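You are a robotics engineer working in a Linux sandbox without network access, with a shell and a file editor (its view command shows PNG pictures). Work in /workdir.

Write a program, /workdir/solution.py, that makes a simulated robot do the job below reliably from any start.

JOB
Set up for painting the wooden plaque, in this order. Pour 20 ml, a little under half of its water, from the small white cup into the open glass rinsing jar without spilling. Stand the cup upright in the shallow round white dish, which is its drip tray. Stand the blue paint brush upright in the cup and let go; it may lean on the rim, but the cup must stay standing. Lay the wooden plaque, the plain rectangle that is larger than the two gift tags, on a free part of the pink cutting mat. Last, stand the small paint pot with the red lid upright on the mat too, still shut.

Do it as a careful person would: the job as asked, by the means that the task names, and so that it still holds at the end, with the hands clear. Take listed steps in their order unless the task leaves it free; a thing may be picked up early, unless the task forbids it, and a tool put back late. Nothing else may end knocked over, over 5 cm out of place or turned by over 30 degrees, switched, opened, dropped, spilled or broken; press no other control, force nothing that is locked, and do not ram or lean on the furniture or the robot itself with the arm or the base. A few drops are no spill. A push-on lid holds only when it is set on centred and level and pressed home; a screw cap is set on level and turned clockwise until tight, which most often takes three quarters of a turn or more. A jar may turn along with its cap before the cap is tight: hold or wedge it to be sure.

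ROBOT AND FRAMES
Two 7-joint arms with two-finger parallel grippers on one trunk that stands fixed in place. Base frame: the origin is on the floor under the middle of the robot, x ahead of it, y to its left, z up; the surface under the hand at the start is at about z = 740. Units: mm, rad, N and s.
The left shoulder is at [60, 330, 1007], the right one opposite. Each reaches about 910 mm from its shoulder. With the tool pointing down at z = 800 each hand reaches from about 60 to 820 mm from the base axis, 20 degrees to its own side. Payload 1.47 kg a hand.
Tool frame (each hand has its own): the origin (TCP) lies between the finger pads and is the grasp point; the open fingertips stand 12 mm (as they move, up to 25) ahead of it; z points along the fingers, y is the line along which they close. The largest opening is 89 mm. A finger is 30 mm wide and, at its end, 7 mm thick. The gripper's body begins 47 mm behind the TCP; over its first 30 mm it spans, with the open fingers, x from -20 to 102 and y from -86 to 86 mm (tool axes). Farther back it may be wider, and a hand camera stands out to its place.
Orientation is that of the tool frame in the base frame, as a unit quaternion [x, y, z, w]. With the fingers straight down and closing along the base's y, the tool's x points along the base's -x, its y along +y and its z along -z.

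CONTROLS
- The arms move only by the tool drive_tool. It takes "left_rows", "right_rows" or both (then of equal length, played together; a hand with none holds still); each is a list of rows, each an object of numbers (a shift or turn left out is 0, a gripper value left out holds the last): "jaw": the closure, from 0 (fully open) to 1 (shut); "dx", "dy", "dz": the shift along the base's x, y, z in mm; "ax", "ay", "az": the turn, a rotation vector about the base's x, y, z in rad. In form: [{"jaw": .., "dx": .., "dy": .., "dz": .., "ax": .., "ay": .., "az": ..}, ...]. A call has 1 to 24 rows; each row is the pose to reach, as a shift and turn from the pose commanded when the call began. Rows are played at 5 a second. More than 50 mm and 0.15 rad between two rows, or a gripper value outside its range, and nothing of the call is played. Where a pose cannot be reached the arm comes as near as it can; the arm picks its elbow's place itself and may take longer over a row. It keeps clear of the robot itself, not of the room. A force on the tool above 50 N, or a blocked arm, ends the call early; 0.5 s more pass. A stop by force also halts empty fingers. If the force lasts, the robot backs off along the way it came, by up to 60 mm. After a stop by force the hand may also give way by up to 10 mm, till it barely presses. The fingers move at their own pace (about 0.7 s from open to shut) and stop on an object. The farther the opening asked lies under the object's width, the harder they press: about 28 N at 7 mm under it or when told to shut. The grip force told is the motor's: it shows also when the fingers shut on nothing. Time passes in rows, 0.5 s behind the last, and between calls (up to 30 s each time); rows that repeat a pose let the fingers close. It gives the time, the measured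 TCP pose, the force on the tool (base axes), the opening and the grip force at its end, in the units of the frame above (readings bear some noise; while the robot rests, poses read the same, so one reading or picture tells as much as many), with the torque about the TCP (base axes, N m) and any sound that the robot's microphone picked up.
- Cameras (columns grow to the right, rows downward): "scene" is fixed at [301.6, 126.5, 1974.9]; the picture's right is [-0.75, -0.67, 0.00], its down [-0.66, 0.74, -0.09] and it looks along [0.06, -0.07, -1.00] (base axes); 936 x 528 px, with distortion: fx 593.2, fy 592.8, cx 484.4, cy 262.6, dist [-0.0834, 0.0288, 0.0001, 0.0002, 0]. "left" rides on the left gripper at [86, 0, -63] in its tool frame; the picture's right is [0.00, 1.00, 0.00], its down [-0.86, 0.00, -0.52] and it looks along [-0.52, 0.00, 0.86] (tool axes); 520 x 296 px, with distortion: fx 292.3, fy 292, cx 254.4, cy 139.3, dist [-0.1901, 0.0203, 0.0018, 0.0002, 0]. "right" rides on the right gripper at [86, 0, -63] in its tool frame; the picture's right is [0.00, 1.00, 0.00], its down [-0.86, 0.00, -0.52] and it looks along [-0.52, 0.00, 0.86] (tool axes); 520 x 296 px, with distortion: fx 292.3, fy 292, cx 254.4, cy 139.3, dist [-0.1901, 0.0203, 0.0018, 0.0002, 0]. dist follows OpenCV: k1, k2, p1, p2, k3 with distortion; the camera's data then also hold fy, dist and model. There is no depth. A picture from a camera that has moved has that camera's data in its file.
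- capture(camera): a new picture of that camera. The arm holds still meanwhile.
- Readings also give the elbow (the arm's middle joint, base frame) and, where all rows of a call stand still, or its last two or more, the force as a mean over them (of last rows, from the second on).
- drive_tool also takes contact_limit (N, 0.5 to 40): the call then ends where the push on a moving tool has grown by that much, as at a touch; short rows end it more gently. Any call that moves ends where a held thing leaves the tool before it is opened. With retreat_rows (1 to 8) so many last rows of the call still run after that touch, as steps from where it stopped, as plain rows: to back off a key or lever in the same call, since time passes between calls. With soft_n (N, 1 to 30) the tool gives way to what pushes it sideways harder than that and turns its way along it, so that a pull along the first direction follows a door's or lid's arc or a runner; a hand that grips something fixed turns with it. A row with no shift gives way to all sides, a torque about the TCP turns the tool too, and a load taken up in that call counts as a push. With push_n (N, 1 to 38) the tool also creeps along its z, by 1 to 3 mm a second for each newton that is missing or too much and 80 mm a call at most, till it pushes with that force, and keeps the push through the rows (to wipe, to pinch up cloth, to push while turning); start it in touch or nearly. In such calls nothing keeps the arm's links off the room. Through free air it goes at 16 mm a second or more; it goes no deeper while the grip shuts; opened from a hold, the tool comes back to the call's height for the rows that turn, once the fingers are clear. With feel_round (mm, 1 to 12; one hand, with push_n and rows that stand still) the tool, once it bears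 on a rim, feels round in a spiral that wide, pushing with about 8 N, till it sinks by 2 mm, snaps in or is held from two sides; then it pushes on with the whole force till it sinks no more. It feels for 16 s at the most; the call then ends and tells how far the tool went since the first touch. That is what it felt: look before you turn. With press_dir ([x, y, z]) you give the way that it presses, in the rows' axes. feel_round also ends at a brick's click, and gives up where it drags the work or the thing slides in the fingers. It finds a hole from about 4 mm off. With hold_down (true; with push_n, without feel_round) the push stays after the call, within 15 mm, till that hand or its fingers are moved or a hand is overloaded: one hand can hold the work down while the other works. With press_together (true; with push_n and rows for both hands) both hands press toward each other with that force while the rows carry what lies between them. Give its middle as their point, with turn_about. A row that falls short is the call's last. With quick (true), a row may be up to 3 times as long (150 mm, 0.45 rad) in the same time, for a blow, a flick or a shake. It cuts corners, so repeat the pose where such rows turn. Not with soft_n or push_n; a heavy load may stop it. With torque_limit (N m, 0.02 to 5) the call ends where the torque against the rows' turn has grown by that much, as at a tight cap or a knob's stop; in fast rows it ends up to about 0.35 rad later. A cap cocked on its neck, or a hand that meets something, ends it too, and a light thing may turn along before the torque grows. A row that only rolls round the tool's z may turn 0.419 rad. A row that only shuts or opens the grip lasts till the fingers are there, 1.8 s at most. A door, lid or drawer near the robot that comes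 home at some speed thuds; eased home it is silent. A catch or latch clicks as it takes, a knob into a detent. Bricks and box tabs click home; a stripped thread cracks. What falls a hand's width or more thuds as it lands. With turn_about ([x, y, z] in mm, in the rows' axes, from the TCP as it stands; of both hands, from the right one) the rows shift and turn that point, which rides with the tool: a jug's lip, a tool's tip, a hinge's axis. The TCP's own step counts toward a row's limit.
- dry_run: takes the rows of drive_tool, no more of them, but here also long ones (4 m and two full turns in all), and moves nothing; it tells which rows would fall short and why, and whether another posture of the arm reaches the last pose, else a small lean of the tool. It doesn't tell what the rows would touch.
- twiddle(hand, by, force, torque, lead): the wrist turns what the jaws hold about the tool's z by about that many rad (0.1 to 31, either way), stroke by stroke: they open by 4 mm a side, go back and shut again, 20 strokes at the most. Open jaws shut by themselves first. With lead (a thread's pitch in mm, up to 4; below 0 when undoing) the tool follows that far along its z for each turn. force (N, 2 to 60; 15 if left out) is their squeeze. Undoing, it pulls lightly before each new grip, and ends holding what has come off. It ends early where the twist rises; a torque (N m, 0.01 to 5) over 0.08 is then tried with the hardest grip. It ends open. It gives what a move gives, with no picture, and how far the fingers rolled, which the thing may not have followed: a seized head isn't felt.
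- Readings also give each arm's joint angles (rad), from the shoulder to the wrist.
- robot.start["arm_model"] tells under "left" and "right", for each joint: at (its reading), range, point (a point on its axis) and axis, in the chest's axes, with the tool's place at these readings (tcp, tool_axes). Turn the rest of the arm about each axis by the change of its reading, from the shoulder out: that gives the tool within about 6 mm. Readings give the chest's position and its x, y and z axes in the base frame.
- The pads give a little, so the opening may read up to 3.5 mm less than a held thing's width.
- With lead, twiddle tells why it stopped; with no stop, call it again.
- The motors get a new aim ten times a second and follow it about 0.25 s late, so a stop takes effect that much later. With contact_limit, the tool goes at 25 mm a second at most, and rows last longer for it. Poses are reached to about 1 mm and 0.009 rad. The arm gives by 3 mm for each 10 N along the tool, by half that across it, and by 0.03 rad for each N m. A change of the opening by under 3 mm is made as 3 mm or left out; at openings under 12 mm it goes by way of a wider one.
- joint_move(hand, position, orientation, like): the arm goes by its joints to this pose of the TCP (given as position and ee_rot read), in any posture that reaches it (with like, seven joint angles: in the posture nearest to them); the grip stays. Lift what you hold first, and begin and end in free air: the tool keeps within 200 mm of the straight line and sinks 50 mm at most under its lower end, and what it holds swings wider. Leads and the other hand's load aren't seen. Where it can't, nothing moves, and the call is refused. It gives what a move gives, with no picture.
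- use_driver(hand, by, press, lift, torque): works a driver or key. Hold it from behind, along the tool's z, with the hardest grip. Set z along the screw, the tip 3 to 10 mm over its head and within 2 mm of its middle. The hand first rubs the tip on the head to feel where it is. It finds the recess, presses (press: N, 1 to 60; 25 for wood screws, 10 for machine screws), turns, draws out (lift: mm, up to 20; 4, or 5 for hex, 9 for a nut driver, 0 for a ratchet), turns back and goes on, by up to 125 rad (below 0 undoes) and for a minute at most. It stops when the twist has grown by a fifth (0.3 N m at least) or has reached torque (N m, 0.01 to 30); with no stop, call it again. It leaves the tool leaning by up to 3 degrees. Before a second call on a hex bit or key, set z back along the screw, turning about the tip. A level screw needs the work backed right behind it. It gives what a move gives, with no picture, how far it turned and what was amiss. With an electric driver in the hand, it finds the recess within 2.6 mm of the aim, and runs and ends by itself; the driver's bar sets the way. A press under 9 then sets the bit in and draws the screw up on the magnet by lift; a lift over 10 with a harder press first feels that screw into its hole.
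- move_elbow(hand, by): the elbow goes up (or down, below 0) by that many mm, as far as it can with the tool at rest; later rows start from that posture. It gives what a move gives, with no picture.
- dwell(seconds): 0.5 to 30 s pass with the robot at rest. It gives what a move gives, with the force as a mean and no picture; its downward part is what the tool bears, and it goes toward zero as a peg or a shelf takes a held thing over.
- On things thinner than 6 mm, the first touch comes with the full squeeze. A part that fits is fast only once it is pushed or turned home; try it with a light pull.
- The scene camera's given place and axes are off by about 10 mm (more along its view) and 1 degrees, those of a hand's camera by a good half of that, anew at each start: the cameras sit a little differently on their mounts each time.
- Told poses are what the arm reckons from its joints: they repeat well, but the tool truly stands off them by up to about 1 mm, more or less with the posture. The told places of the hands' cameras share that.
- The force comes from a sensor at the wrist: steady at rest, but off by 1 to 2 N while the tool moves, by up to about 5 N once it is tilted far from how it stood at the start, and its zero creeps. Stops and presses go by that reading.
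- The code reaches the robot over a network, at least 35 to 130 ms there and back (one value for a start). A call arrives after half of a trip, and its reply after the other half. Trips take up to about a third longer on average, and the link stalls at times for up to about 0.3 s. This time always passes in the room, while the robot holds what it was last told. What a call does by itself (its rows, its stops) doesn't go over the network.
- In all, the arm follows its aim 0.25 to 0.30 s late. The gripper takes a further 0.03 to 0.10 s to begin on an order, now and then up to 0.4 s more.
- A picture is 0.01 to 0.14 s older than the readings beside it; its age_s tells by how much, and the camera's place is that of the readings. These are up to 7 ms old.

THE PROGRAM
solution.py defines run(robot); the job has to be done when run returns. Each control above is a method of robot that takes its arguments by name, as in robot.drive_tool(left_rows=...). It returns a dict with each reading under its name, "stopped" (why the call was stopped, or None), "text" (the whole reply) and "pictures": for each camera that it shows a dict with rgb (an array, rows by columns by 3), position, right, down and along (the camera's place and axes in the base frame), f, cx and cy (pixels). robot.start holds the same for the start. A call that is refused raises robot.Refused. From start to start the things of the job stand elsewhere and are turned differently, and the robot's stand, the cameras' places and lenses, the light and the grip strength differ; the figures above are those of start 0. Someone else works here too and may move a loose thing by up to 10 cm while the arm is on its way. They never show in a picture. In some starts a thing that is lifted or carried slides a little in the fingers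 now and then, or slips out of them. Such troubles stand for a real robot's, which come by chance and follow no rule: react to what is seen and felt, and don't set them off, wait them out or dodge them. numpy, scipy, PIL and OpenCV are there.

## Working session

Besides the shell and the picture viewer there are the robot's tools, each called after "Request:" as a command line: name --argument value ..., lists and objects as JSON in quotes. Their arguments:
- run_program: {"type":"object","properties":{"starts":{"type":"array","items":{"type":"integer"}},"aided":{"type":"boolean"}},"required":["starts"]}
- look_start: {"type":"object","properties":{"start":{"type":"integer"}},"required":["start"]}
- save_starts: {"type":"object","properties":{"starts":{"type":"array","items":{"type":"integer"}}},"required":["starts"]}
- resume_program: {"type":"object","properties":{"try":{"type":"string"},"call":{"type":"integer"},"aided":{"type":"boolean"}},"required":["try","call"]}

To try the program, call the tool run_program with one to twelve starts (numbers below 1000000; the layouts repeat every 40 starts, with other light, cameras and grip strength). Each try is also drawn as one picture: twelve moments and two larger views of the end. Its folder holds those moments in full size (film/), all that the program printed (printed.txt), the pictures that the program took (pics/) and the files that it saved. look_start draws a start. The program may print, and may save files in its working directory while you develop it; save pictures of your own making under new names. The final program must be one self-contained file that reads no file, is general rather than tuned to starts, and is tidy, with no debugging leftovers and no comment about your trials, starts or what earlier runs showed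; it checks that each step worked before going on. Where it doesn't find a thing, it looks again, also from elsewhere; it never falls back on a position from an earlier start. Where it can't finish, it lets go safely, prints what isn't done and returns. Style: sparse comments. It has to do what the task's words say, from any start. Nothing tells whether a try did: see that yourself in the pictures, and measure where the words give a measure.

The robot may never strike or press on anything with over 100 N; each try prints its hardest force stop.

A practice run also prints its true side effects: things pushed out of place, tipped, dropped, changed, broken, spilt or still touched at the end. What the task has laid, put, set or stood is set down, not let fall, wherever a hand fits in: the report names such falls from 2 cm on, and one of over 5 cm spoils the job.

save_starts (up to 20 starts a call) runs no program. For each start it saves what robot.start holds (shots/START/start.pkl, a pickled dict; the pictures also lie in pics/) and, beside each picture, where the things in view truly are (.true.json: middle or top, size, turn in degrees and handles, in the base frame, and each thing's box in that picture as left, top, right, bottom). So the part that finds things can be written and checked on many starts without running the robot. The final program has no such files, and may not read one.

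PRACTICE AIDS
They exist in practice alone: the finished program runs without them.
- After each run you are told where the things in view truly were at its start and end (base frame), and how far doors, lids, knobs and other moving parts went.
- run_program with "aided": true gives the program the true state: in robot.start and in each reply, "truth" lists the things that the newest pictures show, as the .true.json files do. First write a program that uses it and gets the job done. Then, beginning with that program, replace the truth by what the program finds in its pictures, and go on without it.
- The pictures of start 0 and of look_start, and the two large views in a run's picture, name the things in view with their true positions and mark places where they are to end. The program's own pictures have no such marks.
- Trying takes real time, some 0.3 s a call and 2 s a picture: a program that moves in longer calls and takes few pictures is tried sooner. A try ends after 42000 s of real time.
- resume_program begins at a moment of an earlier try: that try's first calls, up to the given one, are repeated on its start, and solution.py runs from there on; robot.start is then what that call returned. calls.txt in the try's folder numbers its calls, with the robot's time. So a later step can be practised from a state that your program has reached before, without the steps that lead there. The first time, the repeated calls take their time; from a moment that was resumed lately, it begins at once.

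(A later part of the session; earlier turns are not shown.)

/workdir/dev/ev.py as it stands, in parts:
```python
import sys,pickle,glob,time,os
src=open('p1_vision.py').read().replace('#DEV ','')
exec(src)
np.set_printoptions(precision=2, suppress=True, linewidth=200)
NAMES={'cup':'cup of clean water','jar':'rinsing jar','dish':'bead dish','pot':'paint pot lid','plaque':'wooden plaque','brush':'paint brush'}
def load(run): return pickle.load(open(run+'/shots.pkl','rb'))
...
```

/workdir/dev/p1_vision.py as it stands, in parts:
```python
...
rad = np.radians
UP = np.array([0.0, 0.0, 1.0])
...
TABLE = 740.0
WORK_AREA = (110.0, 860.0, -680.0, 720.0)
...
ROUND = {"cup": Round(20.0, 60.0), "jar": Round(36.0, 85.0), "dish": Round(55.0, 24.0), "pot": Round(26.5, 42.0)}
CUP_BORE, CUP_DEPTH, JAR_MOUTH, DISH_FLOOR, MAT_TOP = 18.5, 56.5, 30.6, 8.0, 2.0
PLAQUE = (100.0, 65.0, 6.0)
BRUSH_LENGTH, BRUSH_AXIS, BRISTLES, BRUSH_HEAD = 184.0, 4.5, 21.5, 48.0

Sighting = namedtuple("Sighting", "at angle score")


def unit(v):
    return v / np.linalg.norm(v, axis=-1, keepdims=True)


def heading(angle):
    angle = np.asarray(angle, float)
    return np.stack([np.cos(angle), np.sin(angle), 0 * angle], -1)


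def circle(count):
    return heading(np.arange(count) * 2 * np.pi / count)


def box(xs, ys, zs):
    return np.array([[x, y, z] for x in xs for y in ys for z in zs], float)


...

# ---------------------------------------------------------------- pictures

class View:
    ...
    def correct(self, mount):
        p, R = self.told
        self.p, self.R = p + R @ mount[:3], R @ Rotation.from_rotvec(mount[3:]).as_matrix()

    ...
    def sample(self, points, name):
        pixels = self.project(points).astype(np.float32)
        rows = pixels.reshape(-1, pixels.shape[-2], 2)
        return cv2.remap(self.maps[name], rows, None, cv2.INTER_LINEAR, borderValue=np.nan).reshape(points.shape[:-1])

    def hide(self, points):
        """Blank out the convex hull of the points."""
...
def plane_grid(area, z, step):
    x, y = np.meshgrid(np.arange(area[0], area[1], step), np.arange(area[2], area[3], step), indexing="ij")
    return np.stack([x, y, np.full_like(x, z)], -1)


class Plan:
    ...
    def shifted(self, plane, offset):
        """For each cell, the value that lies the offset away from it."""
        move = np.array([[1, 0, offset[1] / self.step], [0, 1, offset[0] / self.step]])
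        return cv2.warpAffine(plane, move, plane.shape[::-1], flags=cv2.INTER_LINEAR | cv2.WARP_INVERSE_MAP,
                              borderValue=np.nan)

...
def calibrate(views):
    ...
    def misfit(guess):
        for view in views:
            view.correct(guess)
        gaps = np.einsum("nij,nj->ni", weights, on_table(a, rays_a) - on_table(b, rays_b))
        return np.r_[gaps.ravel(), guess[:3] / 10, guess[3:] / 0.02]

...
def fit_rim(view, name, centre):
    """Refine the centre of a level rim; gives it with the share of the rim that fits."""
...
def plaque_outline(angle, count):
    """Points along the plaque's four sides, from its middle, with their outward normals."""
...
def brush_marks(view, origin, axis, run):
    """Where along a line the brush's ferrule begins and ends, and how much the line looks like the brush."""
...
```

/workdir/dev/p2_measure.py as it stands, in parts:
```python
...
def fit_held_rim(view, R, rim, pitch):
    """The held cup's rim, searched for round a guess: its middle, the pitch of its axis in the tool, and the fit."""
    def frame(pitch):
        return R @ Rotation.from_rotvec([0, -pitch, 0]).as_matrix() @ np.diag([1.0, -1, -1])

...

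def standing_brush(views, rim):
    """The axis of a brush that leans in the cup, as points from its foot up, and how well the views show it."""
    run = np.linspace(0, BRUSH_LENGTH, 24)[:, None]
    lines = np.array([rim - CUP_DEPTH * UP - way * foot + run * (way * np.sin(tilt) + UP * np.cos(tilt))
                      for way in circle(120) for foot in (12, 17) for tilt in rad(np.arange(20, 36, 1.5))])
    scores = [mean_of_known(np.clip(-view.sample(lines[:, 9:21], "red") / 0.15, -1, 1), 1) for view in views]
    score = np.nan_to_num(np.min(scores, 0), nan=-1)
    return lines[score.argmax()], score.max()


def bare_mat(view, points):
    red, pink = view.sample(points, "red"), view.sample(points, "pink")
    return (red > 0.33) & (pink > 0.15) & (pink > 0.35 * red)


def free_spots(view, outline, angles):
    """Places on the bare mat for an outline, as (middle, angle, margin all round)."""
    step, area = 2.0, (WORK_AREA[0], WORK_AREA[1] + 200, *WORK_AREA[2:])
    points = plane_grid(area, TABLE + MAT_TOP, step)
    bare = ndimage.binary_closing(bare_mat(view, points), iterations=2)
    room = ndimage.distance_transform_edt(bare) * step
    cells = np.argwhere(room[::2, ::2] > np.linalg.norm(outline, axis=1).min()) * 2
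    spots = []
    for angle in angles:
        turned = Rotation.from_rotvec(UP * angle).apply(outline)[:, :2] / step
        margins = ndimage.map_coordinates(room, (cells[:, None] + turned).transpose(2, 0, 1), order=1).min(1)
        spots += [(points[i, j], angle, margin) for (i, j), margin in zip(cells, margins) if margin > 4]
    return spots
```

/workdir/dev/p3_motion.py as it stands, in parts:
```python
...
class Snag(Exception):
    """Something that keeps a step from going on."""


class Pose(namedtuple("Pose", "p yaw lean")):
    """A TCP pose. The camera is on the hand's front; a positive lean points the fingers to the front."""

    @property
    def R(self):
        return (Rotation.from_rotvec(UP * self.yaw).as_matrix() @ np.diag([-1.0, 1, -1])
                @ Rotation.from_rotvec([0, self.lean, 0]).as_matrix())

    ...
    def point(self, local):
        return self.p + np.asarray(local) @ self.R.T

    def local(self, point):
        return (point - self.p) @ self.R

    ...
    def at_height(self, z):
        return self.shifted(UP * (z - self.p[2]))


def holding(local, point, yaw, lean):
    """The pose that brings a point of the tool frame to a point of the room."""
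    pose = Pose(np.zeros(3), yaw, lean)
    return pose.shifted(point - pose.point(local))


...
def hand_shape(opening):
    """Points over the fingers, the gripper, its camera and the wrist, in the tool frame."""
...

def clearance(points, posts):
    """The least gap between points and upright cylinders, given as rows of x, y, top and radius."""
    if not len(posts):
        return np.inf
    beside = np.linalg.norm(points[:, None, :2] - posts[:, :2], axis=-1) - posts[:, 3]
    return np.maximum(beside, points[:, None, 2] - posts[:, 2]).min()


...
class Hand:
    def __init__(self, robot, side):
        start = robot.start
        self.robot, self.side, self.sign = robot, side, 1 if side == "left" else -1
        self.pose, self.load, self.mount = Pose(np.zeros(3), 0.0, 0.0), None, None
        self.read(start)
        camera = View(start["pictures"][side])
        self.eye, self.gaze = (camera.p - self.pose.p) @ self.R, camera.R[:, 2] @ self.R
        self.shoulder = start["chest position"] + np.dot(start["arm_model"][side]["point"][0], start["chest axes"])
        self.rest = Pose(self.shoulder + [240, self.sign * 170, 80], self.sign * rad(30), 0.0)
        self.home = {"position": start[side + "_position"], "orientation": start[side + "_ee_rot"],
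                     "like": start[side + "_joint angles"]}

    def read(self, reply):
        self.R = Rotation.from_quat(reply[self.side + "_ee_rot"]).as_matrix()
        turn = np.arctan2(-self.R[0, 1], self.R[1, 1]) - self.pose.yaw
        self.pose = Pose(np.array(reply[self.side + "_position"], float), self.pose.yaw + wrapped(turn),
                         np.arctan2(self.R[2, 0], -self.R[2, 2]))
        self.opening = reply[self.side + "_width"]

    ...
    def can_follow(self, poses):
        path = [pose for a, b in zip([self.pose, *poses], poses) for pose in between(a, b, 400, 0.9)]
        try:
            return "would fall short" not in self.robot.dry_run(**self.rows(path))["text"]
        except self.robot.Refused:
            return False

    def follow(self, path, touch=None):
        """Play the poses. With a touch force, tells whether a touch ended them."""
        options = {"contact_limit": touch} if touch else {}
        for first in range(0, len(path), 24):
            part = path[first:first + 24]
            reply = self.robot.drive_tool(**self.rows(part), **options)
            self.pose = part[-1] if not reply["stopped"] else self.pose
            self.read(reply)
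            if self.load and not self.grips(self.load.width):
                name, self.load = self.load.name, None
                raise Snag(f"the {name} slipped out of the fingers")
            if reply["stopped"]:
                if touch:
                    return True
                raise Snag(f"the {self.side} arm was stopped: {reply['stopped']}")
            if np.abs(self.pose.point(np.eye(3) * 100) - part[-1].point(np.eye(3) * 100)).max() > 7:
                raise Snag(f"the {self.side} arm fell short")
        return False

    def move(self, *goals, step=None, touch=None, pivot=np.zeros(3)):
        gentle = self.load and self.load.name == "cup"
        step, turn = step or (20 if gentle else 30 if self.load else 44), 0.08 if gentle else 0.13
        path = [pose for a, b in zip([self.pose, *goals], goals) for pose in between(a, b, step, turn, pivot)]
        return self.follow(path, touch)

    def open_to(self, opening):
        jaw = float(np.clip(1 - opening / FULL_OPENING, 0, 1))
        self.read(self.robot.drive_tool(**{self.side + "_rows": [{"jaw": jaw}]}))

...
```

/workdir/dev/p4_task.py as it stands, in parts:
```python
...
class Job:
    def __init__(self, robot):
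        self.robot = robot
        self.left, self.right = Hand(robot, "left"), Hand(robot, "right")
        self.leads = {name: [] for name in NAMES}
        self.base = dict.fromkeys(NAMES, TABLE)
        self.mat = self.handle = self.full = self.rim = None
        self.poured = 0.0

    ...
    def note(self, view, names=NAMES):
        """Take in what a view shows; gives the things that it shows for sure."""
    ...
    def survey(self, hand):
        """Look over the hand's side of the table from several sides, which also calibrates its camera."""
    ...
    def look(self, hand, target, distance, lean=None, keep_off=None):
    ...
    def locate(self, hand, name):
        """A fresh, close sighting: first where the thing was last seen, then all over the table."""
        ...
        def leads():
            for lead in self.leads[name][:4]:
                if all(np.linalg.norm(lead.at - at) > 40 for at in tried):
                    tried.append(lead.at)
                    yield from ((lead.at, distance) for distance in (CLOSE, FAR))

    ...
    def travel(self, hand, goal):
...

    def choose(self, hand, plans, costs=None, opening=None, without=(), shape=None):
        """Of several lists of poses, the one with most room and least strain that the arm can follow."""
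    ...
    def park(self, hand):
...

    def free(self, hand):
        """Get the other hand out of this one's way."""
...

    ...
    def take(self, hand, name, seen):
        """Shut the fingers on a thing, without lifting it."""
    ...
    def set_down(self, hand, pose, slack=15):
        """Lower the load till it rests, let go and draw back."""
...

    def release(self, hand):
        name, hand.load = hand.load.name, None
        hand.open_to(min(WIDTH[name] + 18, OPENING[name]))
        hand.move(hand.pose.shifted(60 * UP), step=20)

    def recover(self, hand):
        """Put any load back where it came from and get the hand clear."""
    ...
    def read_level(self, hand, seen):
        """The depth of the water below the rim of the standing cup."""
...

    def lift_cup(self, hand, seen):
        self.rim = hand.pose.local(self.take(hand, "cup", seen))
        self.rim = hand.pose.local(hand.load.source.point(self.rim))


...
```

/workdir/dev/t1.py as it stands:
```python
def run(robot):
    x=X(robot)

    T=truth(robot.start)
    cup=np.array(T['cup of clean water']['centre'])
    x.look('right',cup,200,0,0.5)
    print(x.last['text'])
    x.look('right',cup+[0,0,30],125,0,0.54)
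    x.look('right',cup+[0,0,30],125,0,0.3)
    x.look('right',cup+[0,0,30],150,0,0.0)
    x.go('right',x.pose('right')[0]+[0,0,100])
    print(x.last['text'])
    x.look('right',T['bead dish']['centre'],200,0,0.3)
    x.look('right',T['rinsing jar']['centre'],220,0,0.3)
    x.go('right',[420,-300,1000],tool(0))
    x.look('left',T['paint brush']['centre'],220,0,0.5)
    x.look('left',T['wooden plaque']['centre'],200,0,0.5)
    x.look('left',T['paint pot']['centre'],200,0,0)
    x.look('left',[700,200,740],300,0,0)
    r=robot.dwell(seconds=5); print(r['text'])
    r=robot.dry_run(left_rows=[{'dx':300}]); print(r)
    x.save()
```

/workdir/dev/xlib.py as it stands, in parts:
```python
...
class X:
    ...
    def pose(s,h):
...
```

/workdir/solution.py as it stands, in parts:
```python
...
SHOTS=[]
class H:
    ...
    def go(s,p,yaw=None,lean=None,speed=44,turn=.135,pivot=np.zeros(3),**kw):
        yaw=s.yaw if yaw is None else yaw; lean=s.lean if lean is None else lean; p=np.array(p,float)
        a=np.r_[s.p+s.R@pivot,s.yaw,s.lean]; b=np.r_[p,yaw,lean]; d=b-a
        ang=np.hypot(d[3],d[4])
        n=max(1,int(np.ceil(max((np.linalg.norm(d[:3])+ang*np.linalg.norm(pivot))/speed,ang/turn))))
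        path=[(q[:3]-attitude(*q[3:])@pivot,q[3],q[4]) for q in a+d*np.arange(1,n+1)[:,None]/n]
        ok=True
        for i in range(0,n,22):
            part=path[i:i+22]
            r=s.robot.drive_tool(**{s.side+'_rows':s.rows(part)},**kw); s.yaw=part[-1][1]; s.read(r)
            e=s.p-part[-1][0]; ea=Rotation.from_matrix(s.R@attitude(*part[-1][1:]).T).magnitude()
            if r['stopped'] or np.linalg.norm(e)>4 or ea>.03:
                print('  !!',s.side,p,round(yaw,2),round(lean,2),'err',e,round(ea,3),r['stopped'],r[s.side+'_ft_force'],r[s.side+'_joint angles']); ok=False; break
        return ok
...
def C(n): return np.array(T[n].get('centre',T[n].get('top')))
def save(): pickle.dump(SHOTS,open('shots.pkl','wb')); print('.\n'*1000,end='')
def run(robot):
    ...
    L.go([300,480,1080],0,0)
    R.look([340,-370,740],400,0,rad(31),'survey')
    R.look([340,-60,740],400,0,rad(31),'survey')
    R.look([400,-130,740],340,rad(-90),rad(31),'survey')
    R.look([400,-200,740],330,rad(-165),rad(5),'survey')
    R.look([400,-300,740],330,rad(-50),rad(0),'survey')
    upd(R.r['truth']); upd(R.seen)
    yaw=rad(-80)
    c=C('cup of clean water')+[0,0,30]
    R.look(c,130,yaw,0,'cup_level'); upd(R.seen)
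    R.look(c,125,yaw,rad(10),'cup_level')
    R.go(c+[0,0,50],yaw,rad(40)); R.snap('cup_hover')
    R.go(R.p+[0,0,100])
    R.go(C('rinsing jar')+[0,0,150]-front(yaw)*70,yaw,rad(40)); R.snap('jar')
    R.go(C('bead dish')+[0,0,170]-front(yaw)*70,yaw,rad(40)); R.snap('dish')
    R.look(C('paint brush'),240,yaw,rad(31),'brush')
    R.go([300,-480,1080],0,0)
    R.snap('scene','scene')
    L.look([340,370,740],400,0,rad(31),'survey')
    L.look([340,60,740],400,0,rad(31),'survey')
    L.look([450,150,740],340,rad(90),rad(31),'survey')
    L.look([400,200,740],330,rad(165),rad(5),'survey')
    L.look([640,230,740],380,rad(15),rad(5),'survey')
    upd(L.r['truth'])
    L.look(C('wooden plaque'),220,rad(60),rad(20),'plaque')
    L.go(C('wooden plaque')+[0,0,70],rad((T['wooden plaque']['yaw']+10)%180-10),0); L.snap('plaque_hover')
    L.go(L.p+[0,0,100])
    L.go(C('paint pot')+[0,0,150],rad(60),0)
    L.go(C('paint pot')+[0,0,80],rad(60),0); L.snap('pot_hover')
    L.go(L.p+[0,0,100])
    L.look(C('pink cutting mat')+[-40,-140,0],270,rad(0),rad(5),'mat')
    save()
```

```bash
cd /workdir/dev; python - <<'E'
s=open('p1_vision.py').read()
s=s.replace('''Sighting = namedtuple("Sighting", "at angle score")


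def unit(v):
    return v / np.linalg.norm(v, axis=-1, keepdims=True)
''','''NAMES = ("cup", "jar", "dish", "brush", "plaque", "pot")
Sighting = namedtuple("Sighting", "at angle score")
SURE = {"cup": 0.7, "jar": 0.6, "dish": 0.65, "brush": 0.7, "plaque": 0.72, "pot": 0.7}

# Survey views: table point (y toward the hand's own side), distance, yaw and lean in degrees.
SURVEY = ((340, 370, 400, 20, 31), (340, 60, 400, 0, 31), (430, 140, 340, 90, 31), (400, 200, 330, 165, 5),
          (400, 300, 330, 50, 0), (640, 230, 380, 20, 5))
CLOSE, FAR, CRUISE = 230.0, 370.0, 870.0

FULL_OPENING = 89.0
WIDTH = {"cup": 40.0, "brush": 9.0, "plaque": 65.0, "pot": 53.0}
OPENING = {"cup": 75.0, "brush": 34.0, "plaque": 82.0, "pot": 80.0}
HOVER = {"cup": 80.0, "brush": 70.0, "plaque": 90.0, "pot": 80.0}
CUP_LEAN, BRUSH_SLANT = rad(40), rad(18)

AMOUNT, SHORTFALL, ML_PER_MM = 20.0, 2.5, 1.093


def wrapped(angle):
    return (angle + np.pi) % (2 * np.pi) - np.pi
''')
open('p1_vision.py','w').write(s)

s=open('p3_motion.py').read()
s=s.replace('''            self.pose = part[-1] if not reply["stopped"] else self.pose
''','').replace("0.08 if gentle else 0.13","0.08 if gentle else 0.125")
s=s.replace('''    """Something that keeps a step from going on."""
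''','''    """Something that keeps a step from going on."""


class OutOfReach(Snag):
    pass
''')
s=s.replace('''def clearance(points, posts):''','''def body(name, at, angle):
    """Points over a thing that stands or lies as sighted."""
    if name in ROUND:
        radius, height = ROUND[name]
        return np.concatenate([at + circle(12) * radius - down * UP for down in (0, height)])
    if name == "plaque":
        corners = box(np.linspace(-0.5, 0.5, 4), (-0.5, 0.5), (-1, 0)) * PLAQUE
    else:
        corners = box(np.linspace(-0.5, 0.5, 9) * BRUSH_LENGTH, (-5, 5), (-4, 4))
    return at + Rotation.from_rotvec(UP * angle).apply(corners)


def clearance(points, posts):''')
open('p3_motion.py','w').write(s)

s=open('p2_measure.py').read()
s=s.replace('''def free_spots(view, outline, angles):''','''def free_spots(views, outline, angles):''').replace("binary_closing(bare_mat(view, points), iterations=2)","binary_closing(np.any([bare_mat(view, points) for view in views], 0), iterations=2)")
s=s.replace('''def standing_brush(views, rim):''','''def brush_in_fingers(view, pose, pinch, pitch, span):
    """The held brush, which may have slid or swivelled about the pinch: its tip and pitch in the tool frame."""
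    def way(pitch):
        return np.stack([np.sin(pitch), 0 * pitch, np.cos(pitch)], -1)

    ends, score = brush_marks(view, pose.point(pinch), pose.R @ way(pitch), np.arange(-20.0, 130.0, 0.5))
    if score < 0.45:
        return None
    if span is not None:
        eye = pose.local(view.p) - pinch
        rays = ends[:, None] * way(pitch) - eye
        pitches = pitch + rad(np.arange(-25, 25, 0.1))
        hits = np.cross(eye, rays)[:, 1] / np.cross(way(pitches)[:, None], rays)[..., 1]
        best = np.abs(hits[:, 1] - hits[:, 0] - span).argmin()
        ends, pitch = hits[best], pitches[best]
    return pinch + (ends[1] + BRISTLES) * way(pitch), pitch, ends[1] - ends[0]


def tilt_to_leave(depth):
    """The tilt that empties the cup down to a depth below the rim; a little is held back at the lip."""
    x = np.linspace(-1, 1, 201)
    tilts = rad(np.arange(10, 85, 0.25))
    water = np.clip(CUP_DEPTH - np.tan(tilts)[:, None] * (x + 1) * CUP_BORE, 0, None)
    depths = CUP_DEPTH - np.average(water, 1, np.sqrt(1 - x * x))
    return np.interp(depth + HELD_BACK, depths, tilts)


def standing_brush(views, rim):''')
open('p2_measure.py','w').write(s)
s=open('p1_vision.py').read()
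s=s.replace("AMOUNT, SHORTFALL, ML_PER_MM = 20.0, 2.5, 1.093","AMOUNT, SHORTFALL, ML_PER_MM, HELD_BACK = 20.0, 2.5, 1.093, 1.0")
open('p1_vision.py','w').write(s)

s=open('p4_task.py').read()
s=s[:s.index("    def lift_cup(self, hand, seen):")]
s=s.replace('''        for view in views:
            view.correct(hand.mount)
            self.note(view)
''','''        points = plane_grid(WORK_AREA, TABLE + MAT_TOP, 10.0)
        for view in views:
            view.correct(hand.mount)
            self.note(view)
            self.mat = np.concatenate([self.mat, points[bare_mat(view, points)]])
''').replace("self.mat = self.handle = self.full = self.rim = None","self.mat = np.empty((0, 3))\n        self.handle = self.full = self.grip = None")
s+='''    def cup_in_hand(self, hand):
        """The middle of the held cup's rim in the tool frame; it has to sit much as it was taken."""
        guess = self.grip[0] if self.grip else hand.load.shape[:12].mean(0)
        rim, pitch, share = fit_held_rim(hand.view(masked=False), hand.R, hand.pose.point(guess), CUP_LEAN)
        rim = hand.pose.local(rim)
        self.grip = self.grip or (rim, pitch)
        if share < 0.25 or np.linalg.norm(rim - self.grip[0]) > 9 or abs(pitch - self.grip[1]) > rad(5):
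            raise Snag("the cup shifted in the fingers")
        upright = Pose(np.zeros(3), 0.0, CUP_LEAN)
        hand.load = hand.load._replace(shape=upright.local(body("cup", upright.point(rim), 0.0)))
        return rim

    def lift_cup(self, hand, seen):
        self.take(hand, "cup", seen)
        self.grip = None
        self.cup_in_hand(hand)
        hand.move(hand.pose.shifted(30 * UP), step=10)
        self.cup_in_hand(hand)

    def still_there(self, hand, name, seen):
        """The middle of a round thing that may be partly hidden, if it stands where it was seen."""
        centre, share = fit_rim(hand.view(), name, seen.at)
        return centre if share > 0.3 and np.linalg.norm(centre - seen.at) < 6 else None

    def tip_cup(self, hand, tilt):
        """Tilt the cup about its lip over the jar, and right it again."""
        def lip_over(jar, yaw, angle, beyond=LIP_BEYOND):
            above = ROUND["cup"].height * np.cos(angle) + 6
            return holding(lip, jar - beyond * heading(yaw) + above * UP, yaw, CUP_LEAN - angle)

        seen, lip = self.leads["jar"][0], self.grip[0] + ROUND["cup"].radius * np.array([np.cos(CUP_LEAN), 0, np.sin(CUP_LEAN)])
        lip_offset = lip - self.grip[0]
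        for _ in range(4):
            plans = [[lip_over(seen.at, yaw, 0.0, -40).shifted(10 * UP), lip_over(seen.at, yaw, 0.0),
                      lip_over(seen.at, yaw, tilt)] for yaw in hand.yaws(seen.at)]
            station = self.choose(hand, plans, without=["jar"])[0]
            self.travel(hand, station)
            lip = self.cup_in_hand(hand) + lip_offset
            jar = self.still_there(hand, "jar", seen)
            if jar is not None:
                break
            seen = self.locate(hand, "jar")
        else:
            raise Snag("the jar is not where it was seen")
        yaw = station.yaw
        raising = [lip_over(jar, yaw, angle) for angle in np.arange(0, rad(31), rad(5))]
        hand.move(*raising)
        try:
            pouring = [lip_over(jar, yaw, angle) for angle in np.linspace(rad(30), tilt, POUR_ROWS + 1)[1:]]
            hand.follow(pouring + pouring[-1:] * (24 - POUR_ROWS))
        finally:
            angles = np.arange(CUP_LEAN - hand.pose.lean, 0, -rad(7))[1:]
            hand.follow([lip_over(jar, yaw, angle) for angle in (*angles, 0.0)])

    def pour(self):
        hand = self.right
        self.free(hand)
        self.locate(hand, "jar")
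        depth, cup = self.read_level(hand, self.locate(hand, "cup"))
        self.full = self.full or depth
        self.poured = ML_PER_MM * (depth - self.full)
        if self.poured < AMOUNT - SHORTFALL:
            self.lift_cup(hand, cup)
            self.tip_cup(hand, tilt_to_leave(self.full + AMOUNT / ML_PER_MM))
            self.cup_in_hand(hand)

    def stand_cup(self):
        hand = self.right
        if not hand.load:
            self.lift_cup(hand, self.locate(hand, "cup"))
        for _ in range(4):
            dish = self.locate(hand, "dish")
            rim, top = self.cup_in_hand(hand), TABLE + DISH_FLOOR + ROUND["cup"].height
            poses = [holding(rim, np.r_[dish.at[:2], top], yaw, CUP_LEAN) for yaw in hand.yaws(dish.at)]
            hover, goal = self.choose(hand, [[pose.shifted(50 * UP), pose] for pose in poses], opening=60,
                                      without=["dish"])
            self.travel(hand, hover)
            middle = self.still_there(hand, "dish", dish)
            if middle is not None:
                break
        else:
            raise Snag("the dish is not where it was seen")
        top = np.r_[middle[:2], top]
        self.set_down(hand, holding(self.cup_in_hand(hand), top, goal.yaw, CUP_LEAN))
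        self.base["cup"], self.leads["cup"] = TABLE + DISH_FLOOR, [Sighting(top, 0.0, 1.0)]
        cup = self.locate(hand, "cup")
        if np.linalg.norm((cup.at - self.leads["dish"][0].at)[:2]) > 12:
            raise Snag("the cup is not on the dish's floor")
        self.poured = ML_PER_MM * (self.read_level(hand, cup)[0] - self.full)

    # The brush

    def brush_in_hand(self, hand):
        """The held brush's tip and pitch in the tool frame; it has to sit much as it was taken."""
        pinch, pitch, first = self.grip
        found = brush_in_fingers(hand.view(masked=False), hand.pose, pinch, pitch, first and first[2])
        if found is None or (first and np.linalg.norm(found[0] - first[0]) > 22):
            raise Snag("the brush shifted in the fingers")
        self.grip = pinch, pitch, first or found
        return found[:2]

    def stand_brush(self):
        hand = self.right
        self.free(hand)
        self.handle = None
        centre = self.take(hand, "brush", self.locate(hand, "brush"))
        level = hand.pose.local(hand.pose.p + hand.pose.front)
        pinch = hand.pose.local(centre)
        self.grip = pinch + level * (-9 - pinch[0]) / level[0], np.pi / 2 - hand.pose.lean, None
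        self.brush_in_hand(hand)
        hand.move(hand.pose.shifted(30 * UP), step=15)

        def tip_at(rim, yaw, ahead, above):
            return holding(tip, rim - ahead * heading(yaw) + above * UP, yaw, BRUSH_SLANT - pitch)

        tip, pitch = self.brush_in_hand(hand)
        for _ in range(4):
            cup = self.locate(hand, "cup")
            yaws = hand.yaws(cup.at)
            plans = [[tip_at(cup.at, yaw, 45, 14), tip_at(cup.at, yaw, 9, 3 - CUP_DEPTH)] for yaw in yaws]
            pots = [lead.at for lead in self.leads["pot"][:1]]
            costs = [sum(max(170 - np.linalg.norm((cup.at + 70 * heading(yaw) - pot)[:2]), 0) / 3 for pot in pots)
                     for yaw in yaws]
            station = self.choose(hand, plans, costs, shape=hand_shape(OPENING["brush"]))[0]
            self.travel(hand, station)
            tip, pitch = self.brush_in_hand(hand)
            rim = self.still_there(hand, "cup", cup)
            if rim is not None:
                break
        else:
            raise Snag("the cup is not where it was seen")
        hand.move(tip_at(rim, station.yaw, -4, 14), step=15)
        if hand.move(tip_at(rim, station.yaw, 9, 3 - CUP_DEPTH), step=5, touch=3):
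            if hand.pose.point(tip)[2] > rim[2] - 40:
                hand.move(tip_at(rim, station.yaw, -4, 20), step=10)
                raise Snag("the brush met something on its way into the cup")
        self.release(hand, -hand.R[:, 2])
        self.handle = rim + np.linspace(0, 115, 6)[:, None] * (UP + 0.55 * heading(station.yaw))
        hand.move(hand.pose.at_height(TABLE + BRUSH_LENGTH + 90))
        self.check_brush()

    def check_brush(self):
        hand = self.right
        self.free(hand)
        rim = self.leads["cup"][0].at
        views = [self.look(hand, rim + 30 * UP, 270, rad(10))]
        views.append(self.look(hand, rim + 30 * UP, 270, rad(10), keep_off=hand.pose.yaw))
        rim, share = max((fit_rim(view, "cup", rim) for view in views), key=lambda fit: fit[1])
        line, score = standing_brush(views, rim)
        self.handle = line[8:] if share > 0.5 and score > 0.5 else None
        if self.handle is None:
            raise Snag("the brush is not standing in the cup")

    # The mat

    def spots_on_mat(self, hand, name):
        """The best free places for a thing: with room all round, and near the arm."""
        if name == "plaque":
            outline, angles = plaque_outline(0.0, 6)[0].reshape(-1, 3), rad(np.arange(0, 180, 10))
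            outline = np.concatenate([outline, box((-0.5, 0.5), (-0.5, 0.5), [0]) * PLAQUE])
        else:
            outline, angles = circle(20) * ROUND[name].radius, [0.0]
        if len(self.mat) < 100:
            self.survey(hand)
        if len(self.mat) < 100:
            raise Snag("the mat is nowhere to be seen")
        target = np.median(self.mat, 0) - [40, 0, 0]
        views = [self.look(hand, target, FAR, rad(15))]
        views.append(self.look(hand, target, FAR, rad(15), keep_off=hand.pose.yaw))
        spots = free_spots(views, outline, angles)
        if not spots:
            self.mat = self.mat[:0]
            raise Snag(f"the mat has no room for the {name}")
        rated = [(2 * max(18 - margin, 0) + np.linalg.norm(at - hand.shoulder) / 15, at, angle)
                 for at, angle, margin in spots]
        best = []
        for cost, at, angle in sorted(rated, key=lambda spot: spot[0]):
            if len(best) < 8 and all(np.linalg.norm(at - spot[1]) > 25 for spot in best):
                best.append((cost, at, angle))
        return best

    def put_on_mat(self, name):
        hand = self.left
        self.free(hand)
        spots = self.spots_on_mat(hand, name)
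        top = hand_top = self.take(hand, name, self.locate(hand, name))
        top, height = hand.pose.local(hand_top), hand_top[2] - self.base[name]
        hand.move(hand.pose.shifted(30 * UP), step=15)
        period = np.pi if name == "plaque" else rad(30)
        poses, costs = zip(*[(holding(top, at + height * UP, yaw, 0.0), cost)
                             for cost, at, angle in spots for yaw in hand.yaws(at, angle, period)])
        hover, goal = self.choose(hand, [[pose.shifted(30 * UP), pose] for pose in poses], costs,
                                  shape=hand_shape(WIDTH[name] + 18))
        self.travel(hand, hover)
        self.set_down(hand, goal, 25)
        self.base[name], self.leads[name] = TABLE + MAT_TOP, [Sighting(goal.point(top), goal.yaw, 1.0)]
        self.check_on_mat(name)

    def check_on_mat(self, name):
        view = self.look(self.left, self.leads[name][0].at, CLOSE)
        seen = self.note(view, [name]).get(name)
        if not seen:
            raise Snag(f"the {name} is not where it was set down")
        if name == "plaque":
            points, normals = plaque_outline(seen.angle, 12)
            ring = (points + 4 * normals).reshape(-1, 3)
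        else:
            ring = circle(48) * (ROUND[name].radius + 4)
        ring += np.r_[seen.at[:2], TABLE + MAT_TOP]
        view.hide(body(name, seen.at, seen.angle))
        if bare_mat(view, ring).sum() < max(0.85 * np.isfinite(view.sample(ring, "red")).sum(), 12):
            raise Snag(f"the {name} is not on a free part of the mat")

    # The whole

    def prepare(self):
        for hand in (self.left, self.right):
            if hand.mount is None:
                self.survey(hand)

    def attempt(self, step, tries=5):
        for left in range(tries - 1, -1, -1):
            try:
                return step()
            except (Snag, self.robot.Refused) as snag:
                print(f"Setback: {snag}")
                self.clear_up(isinstance(snag, OutOfReach))
                if not left:
                    raise

    def clear_up(self, unwind=False):
        for hand in (self.left, self.right):
            for _ in range(2):
                try:
                    self.recover(hand)
                    if unwind:
                        self.park(hand)
                    break
                except (Snag, self.robot.Refused) as snag:
                    print(f"Setback: {snag}")


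def run(robot):
    job = Job(robot)
    steps = [("looking over the table", job.prepare), ("pouring 20 ml into the jar", job.pour),
             ("standing the cup in the dish", job.stand_cup), ("standing the brush in the cup", job.stand_brush),
             ("laying the plaque on the mat", lambda: job.put_on_mat("plaque")),
             ("standing the pot on the mat", lambda: job.put_on_mat("pot"))]
    try:
        while steps:
            job.attempt(steps[0][1])
            steps.pop(0)
        print(f"Done; about {job.poured:.1f} ml poured.")
    except (Snag, robot.Refused):
        print("Not done: " + ", ".join(what for what, _ in steps))
    for hand in (job.left, job.right):
        job.park(hand)
'''
s=s.replace('''    def release(self, hand):
        name, hand.load = hand.load.name, None
        hand.open_to(min(WIDTH[name] + 18, OPENING[name]))
        hand.move(hand.pose.shifted(60 * UP), step=20)''','''    def release(self, hand, way=UP):
        name, hand.load = hand.load.name, None
        hand.open_to(min(WIDTH[name] + 20, OPENING[name]))
        hand.move(hand.pose.shifted(60 * way), step=20)
        hand.open_to(FULL_OPENING)''')
open('p4_task.py','w').write(s)
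s=open('p1_vision.py').read()
s=s.replace("AMOUNT, SHORTFALL,","LIP_BEYOND, POUR_ROWS = 10.0, 8\nAMOUNT, SHORTFALL,")
open('p1_vision.py','w').write(s)
E
cat > tail.py <<'E'


# ======== dev instrumentation
import pickle, time, traceback, functools
np.set_printoptions(precision=1, suppress=True, linewidth=200)
LOG = open("log.txt", "w"); SHOTS = []; DEPTH = [0]; CLOCK = [0.0]; TRUTH = {}
TN = {'cup': 'cup of clean water', 'jar': 'rinsing jar', 'dish': 'bead dish', 'pot': 'paint pot lid', 'plaque': 'wooden plaque', 'brush': 'paint brush'}
def fmt(x):
    if isinstance(x, Pose): return f"<{x.p.round().astype(int)} y{np.degrees(x.yaw):.0f} l{np.degrees(x.lean):.0f}>"
    if isinstance(x, Sighting): return f"S({x.at} a{np.degrees(x.angle):.0f} s{x.score:.2f})"
    if isinstance(x, Hand): return x.side[0].upper()
    if isinstance(x, (View, Job)): return ""
    if isinstance(x, dict): return "{" + ",".join(f"{k}:{fmt(v)}" for k, v in x.items()) + "}"
    if isinstance(x, (list, tuple)): return "[" + " ".join(map(fmt, x)) + "]" if len(x) < 5 else f"[{len(x)}..{fmt(x[-1])}]"
    if isinstance(x, np.ndarray): return str(x) if x.size < 7 else f"arr{x.shape}"
    if isinstance(x, (float, np.floating)): return f"{x:.2f}"
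    return str(x)
def log(*a): print(f"{CLOCK[0]:6.1f}", " " * DEPTH[0] + " ".join(map(str, a)), file=LOG, flush=True)
def trace(owner, name, args=True, enter=False):
    f = owner[name] if isinstance(owner, dict) else getattr(owner, name)
    def g(*a, **k):
        s = name + ("(" + " ".join(fmt(x) for x in a) + (fmt(k) if k else "") + ")" if args else "")
        if enter: log(">", s)
        DEPTH[0] += 1
        try: r = f(*a, **k)
        except Exception as e:
            DEPTH[0] -= 1; log("!!", s, repr(e)); raise
        DEPTH[0] -= 1
        if not enter or r is not None: log(s if not enter else "< " + name, "=", fmt(r))
        return r
    owner.__setitem__(name, g) if isinstance(owner, dict) else setattr(owner, name, g)
for n in "survey locate take set_down recover read_level tip_cup pour stand_cup stand_brush check_brush put_on_mat check_on_mat park".split(): trace(Job, n, enter=True)
for n in "note still_there cup_in_hand brush_in_hand spots_on_mat".split(): trace(Job, n)
trace(Job, "choose", False)
for n in "water_depth fit_held_rim brush_in_fingers standing_brush calibrate tilt_to_leave".split(): trace(globals(), n, False)
class Spy:
    def __init__(s, robot): s.r = robot; s.start = robot.start; s.Refused = robot.Refused; s.job = None
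    def __getattr__(s, name):
        def call(**k):
            t0 = time.time(); r = getattr(s.r, name)(**k); CLOCK[0] = r.get("time_s", CLOCK[0])
            if name == "capture":
                cam = k["camera"]; h = getattr(s.job, cam, None)
                SHOTS.append(dict(tag=traceback.extract_stack()[-3].name + "/" + traceback.extract_stack()[-4].name, cam=cam, pic=r["pictures"][cam], truth=r.get("truth"),
                                  **(dict(p=h.pose.p, R=h.R, w=h.opening, mount=h.mount, pose=tuple(h.pose)) if h else {})))
                moved = []
                for t in r.get("truth") or []:
                    c = np.array(t.get("centre", t.get("top")), float); o = TRUTH.get(t["name"])
                    if o is not None and t["name"] in TN.values() and (np.linalg.norm(c - o[0]) > 1.5 or abs(t["tilt"] - o[1]) > 1):
                        moved.append(f"{t['name']}@{c} tilt{t['tilt']} yaw{t['yaw']}" + (f" rel{h.pose.local(c)}" if h and h.load else ""))
                    TRUTH[t["name"]] = c, t["tilt"]
                log("pic", len(SHOTS) - 1, cam, *moved)
            elif name == "dry_run":
                if "would fall short" in r["text"]: log("dry no:", r["text"].replace("\n", " | ")[:230])
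            else:
                side = "left" if "left_rows" in k or k.get("hand") == "left" else "right"; rows = k.get(side + "_rows", [])
                log(name[:5], side[0].upper(), len(rows), k.get("contact_limit", ""), np.array(r[side + "_position"]), "w", r[side + "_width"], "j", np.array(r[side + "_joint angles"]),
                    *(["F", r[side + "_ft_force"], r["stopped"][:90]] if r["stopped"] else []), *[l for l in r["text"].split("\n") if "sound" in l or "hear" in l], f"{time.time() - t0:.0f}s" if time.time() - t0 > 5 else "")
            return r
        return call
_init = Job.__init__
def _keep(self, robot): robot.job = self; _init(self, robot)
Job.__init__ = _keep
_run = run
def run(robot):
    try: _run(Spy(robot))
    except Exception:
        log(traceback.format_exc()); print(traceback.format_exc()[-600:])
    finally: pickle.dump(SHOTS, open("shots.pkl", "wb"))
E
cat > nopour.py <<'E'
tilt_to_leave = lambda depth: rad(32)
E
cat > build.sh <<'E'
#!/bin/bash
cd /workdir/dev; cat p1_vision.py p2_measure.py p3_motion.py p4_task.py "$@" | grep -v '#DEV' > ../solution.py; python -c "import ast;ast.parse(open('../solution.py').read())"; python -m pyflakes ../solution.py 2>/dev/null | head
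E
chmod +x build.sh; ./build.sh nopour.py tail.py; wc ../solution.py
```

```text
 1297  7597 63799 ../solution.py
```

Request:
run_program --starts '[0]' --aided true

```text
start 0: the program ran to its end; ended at 6 s after 5 calls; force stops 0; side effects: none; picture: runs/009_start0/film.png
truly, at the start (base frame, mm): cup of clean water middle [316.0, -384.0, 770.0], turned 141.0 degrees; rinsing jar middle [350.0, -24.0, 782.0], turned 100.0 degrees; bead dish middle [520.0, -200.0, 752.0], turned -90.0 degrees; paint brush middle [360.0, 177.0, 745.0], turned -148.0 degrees; water cup top [316.0, -384.0, 744.0], turned 141.0 degrees; wooden plaque middle [391.0, 422.0, 743.0], turned 37.0 degrees; pink cutting mat top [750.0, 300.0, 742.0], turned -90.0 degrees; paint pot middle [510.0, 0.0, 760.0], turned -90.0 degrees; paint pot lid middle [510.0, 0.0, 776.0], turned -90.0 degrees; wooden gift tag middle [615.0, -200.0, 741.0], turned -96.0 degrees; wooden gift tag middle [610.0, -295.0, 741.0], turned -85.0 degrees; paper folding stick middle [635.0, -75.0, 743.0], turned -4.0 degrees; paper strip middle [650.0, 36.0, 740.0], its own corners [[552.0, 72.0, 740.0], [745.0, -10.0, 740.0], [749.0, -1.0, 740.0], [556.0, 81.0, 740.0]], 100% lying open; glue stick cap middle [755.0, -65.0, 816.0], turned -90.0 degrees
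truly, at the end (base frame, mm): cup of clean water middle [316.0, -384.0, 770.0], turned 141.0 degrees; rinsing jar middle [350.0, -24.0, 782.0], turned 100.0 degrees; bead dish middle [520.0, -200.0, 752.0], turned -90.0 degrees; paint brush middle [360.0, 177.0, 745.0], turned -148.0 degrees; water cup top [316.0, -384.0, 744.0], turned 141.0 degrees; wooden plaque middle [391.0, 422.0, 743.0], turned 37.0 degrees; pink cutting mat top [750.0, 300.0, 742.0], turned -90.0 degrees; paint pot middle [510.0, 0.0, 760.0], turned -90.0 degrees
 in attempt
    return step()
  File "solution.py", line 1190, in prepare
    self.survey(hand)
    ~~~~~~~~~~~^^^^^^
  File "solution.py", line 1254, in g
    try: r = f(*a, **k)
             ~^^^^^^^^^
  File "solution.py", line 784, in survey
    views.append(hand.view())
                 ~~~~~~~~~^^
  File "solution.py", line 700, in view
    picture = self.robot.capture(camera=self.side)["pictures"][self.side]
              ~~~~~~~~~~~~~~~~~~^^^^^^^^^^^^^^^^^^
  File "solution.py", line 1279, in call
    TRUTH[t["name"]] = c, t["tilt"]
                          ~^^^^^^^^
KeyError: 'tilt'
```

```bash
cd /workdir/dev; sed -i 's/TRUTH\[t\["name"\]\] = c, t\["tilt"\]/TRUTH[t["name"]] = c, t.get("tilt", 0)/' tail.py; ./build.sh nopour.py tail.py; wc -l p?_*.py; cat ../runs/009_start0/log.txt | head -12
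```

```text
  443 p1_vision.py
   99 p2_measure.py
  185 p3_motion.py
  502 p4_task.py
 1229 total
   0.0 > survey( L)
   0.0  > park( R)
   0.0   choose = [<[ 300 -500 1087] y-90 l0>]
   3.7   drive R 14  [ 299.9 -499.9 1086.5] w 88.8 j [ 0.6 -0.9 -0.7  2.2 -0.5  1.7 -1.5] 
   5.9  drive L 6  [ 377.9  383.2 1042.1] w 88.8 j [ 1.3 -0.5 -1.3  1.9 -0.2  1.9 -2.6] 
   5.9 !! survey( L) KeyError('tilt')
   5.9 Traceback (most recent call last):
  File "solution.py", line 1294, in run
    try: _run(Spy(robot))
         ~~~~^^^^^^^^^^^^
  File "solution.py", line 1222, in run
    job.attempt(steps[0][1])
```

Request:
run_program --starts '[0]' --aided true

```text
start 0: the program ran to its end; ended at 195 s after 277 calls; force stops 0; side effects: none; picture: runs/010_start0/film.png
truly, at the start (base frame, mm): cup of clean water middle [316.0, -384.0, 770.0], turned 141.0 degrees; rinsing jar middle [350.0, -24.0, 782.0], turned 100.0 degrees; bead dish middle [520.0, -200.0, 752.0], turned -90.0 degrees; paint brush middle [360.0, 177.0, 745.0], turned -148.0 degrees; water cup top [316.0, -384.0, 744.0], turned 141.0 degrees; wooden plaque middle [391.0, 422.0, 743.0], turned 37.0 degrees; pink cutting mat top [750.0, 300.0, 742.0], turned -90.0 degrees; paint pot middle [510.0, 0.0, 760.0], turned -90.0 degrees; paint pot lid middle [510.0, 0.0, 776.0], turned -90.0 degrees; wooden gift tag middle [615.0, -200.0, 741.0], turned -96.0 degrees; wooden gift tag middle [610.0, -295.0, 741.0], turned -85.0 degrees; paper folding stick middle [635.0, -75.0, 743.0], turned -4.0 degrees; paper strip middle [650.0, 36.0, 740.0], its own corners [[552.0, 72.0, 740.0], [745.0, -10.0, 740.0], [749.0, -1.0, 740.0], [556.0, 81.0, 740.0]], 100% lying open; glue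 stick cap middle [755.0, -65.0, 816.0], turned -90.0 degrees
truly, at the end (base frame, mm): cup of clean water middle [521.0, -201.0, 778.0], turned 142.0 degrees; rinsing jar middle [350.0, -24.0, 782.0], turned 100.0 degrees; bead dish middle [520.0, -200.0, 752.0], turned -90.0 degrees; paint brush middle [360.0, 177.0, 745.0], turned -148.0 degrees; water cup top [521.0, -201.0, 752.0], turned 142.0 degrees; wooden plaque middle [391.0, 422.0, 743.0], turned 37.0 degrees; pink cutting mat top [750.0, 300.0, 742.0], turned -90.0 degrees; paint pot middle [510.0, 0.0, 760.0], turned -90.0 degrees
Setback: the right hand has no free way
Setback: the right hand has no free way
Setback: the right hand has no free way
Setback: the right hand has no free way
Setback: the right hand has no free way
Not done: standing the brush in the cup, laying the plaque on the mat, standing the pot on the mat
```

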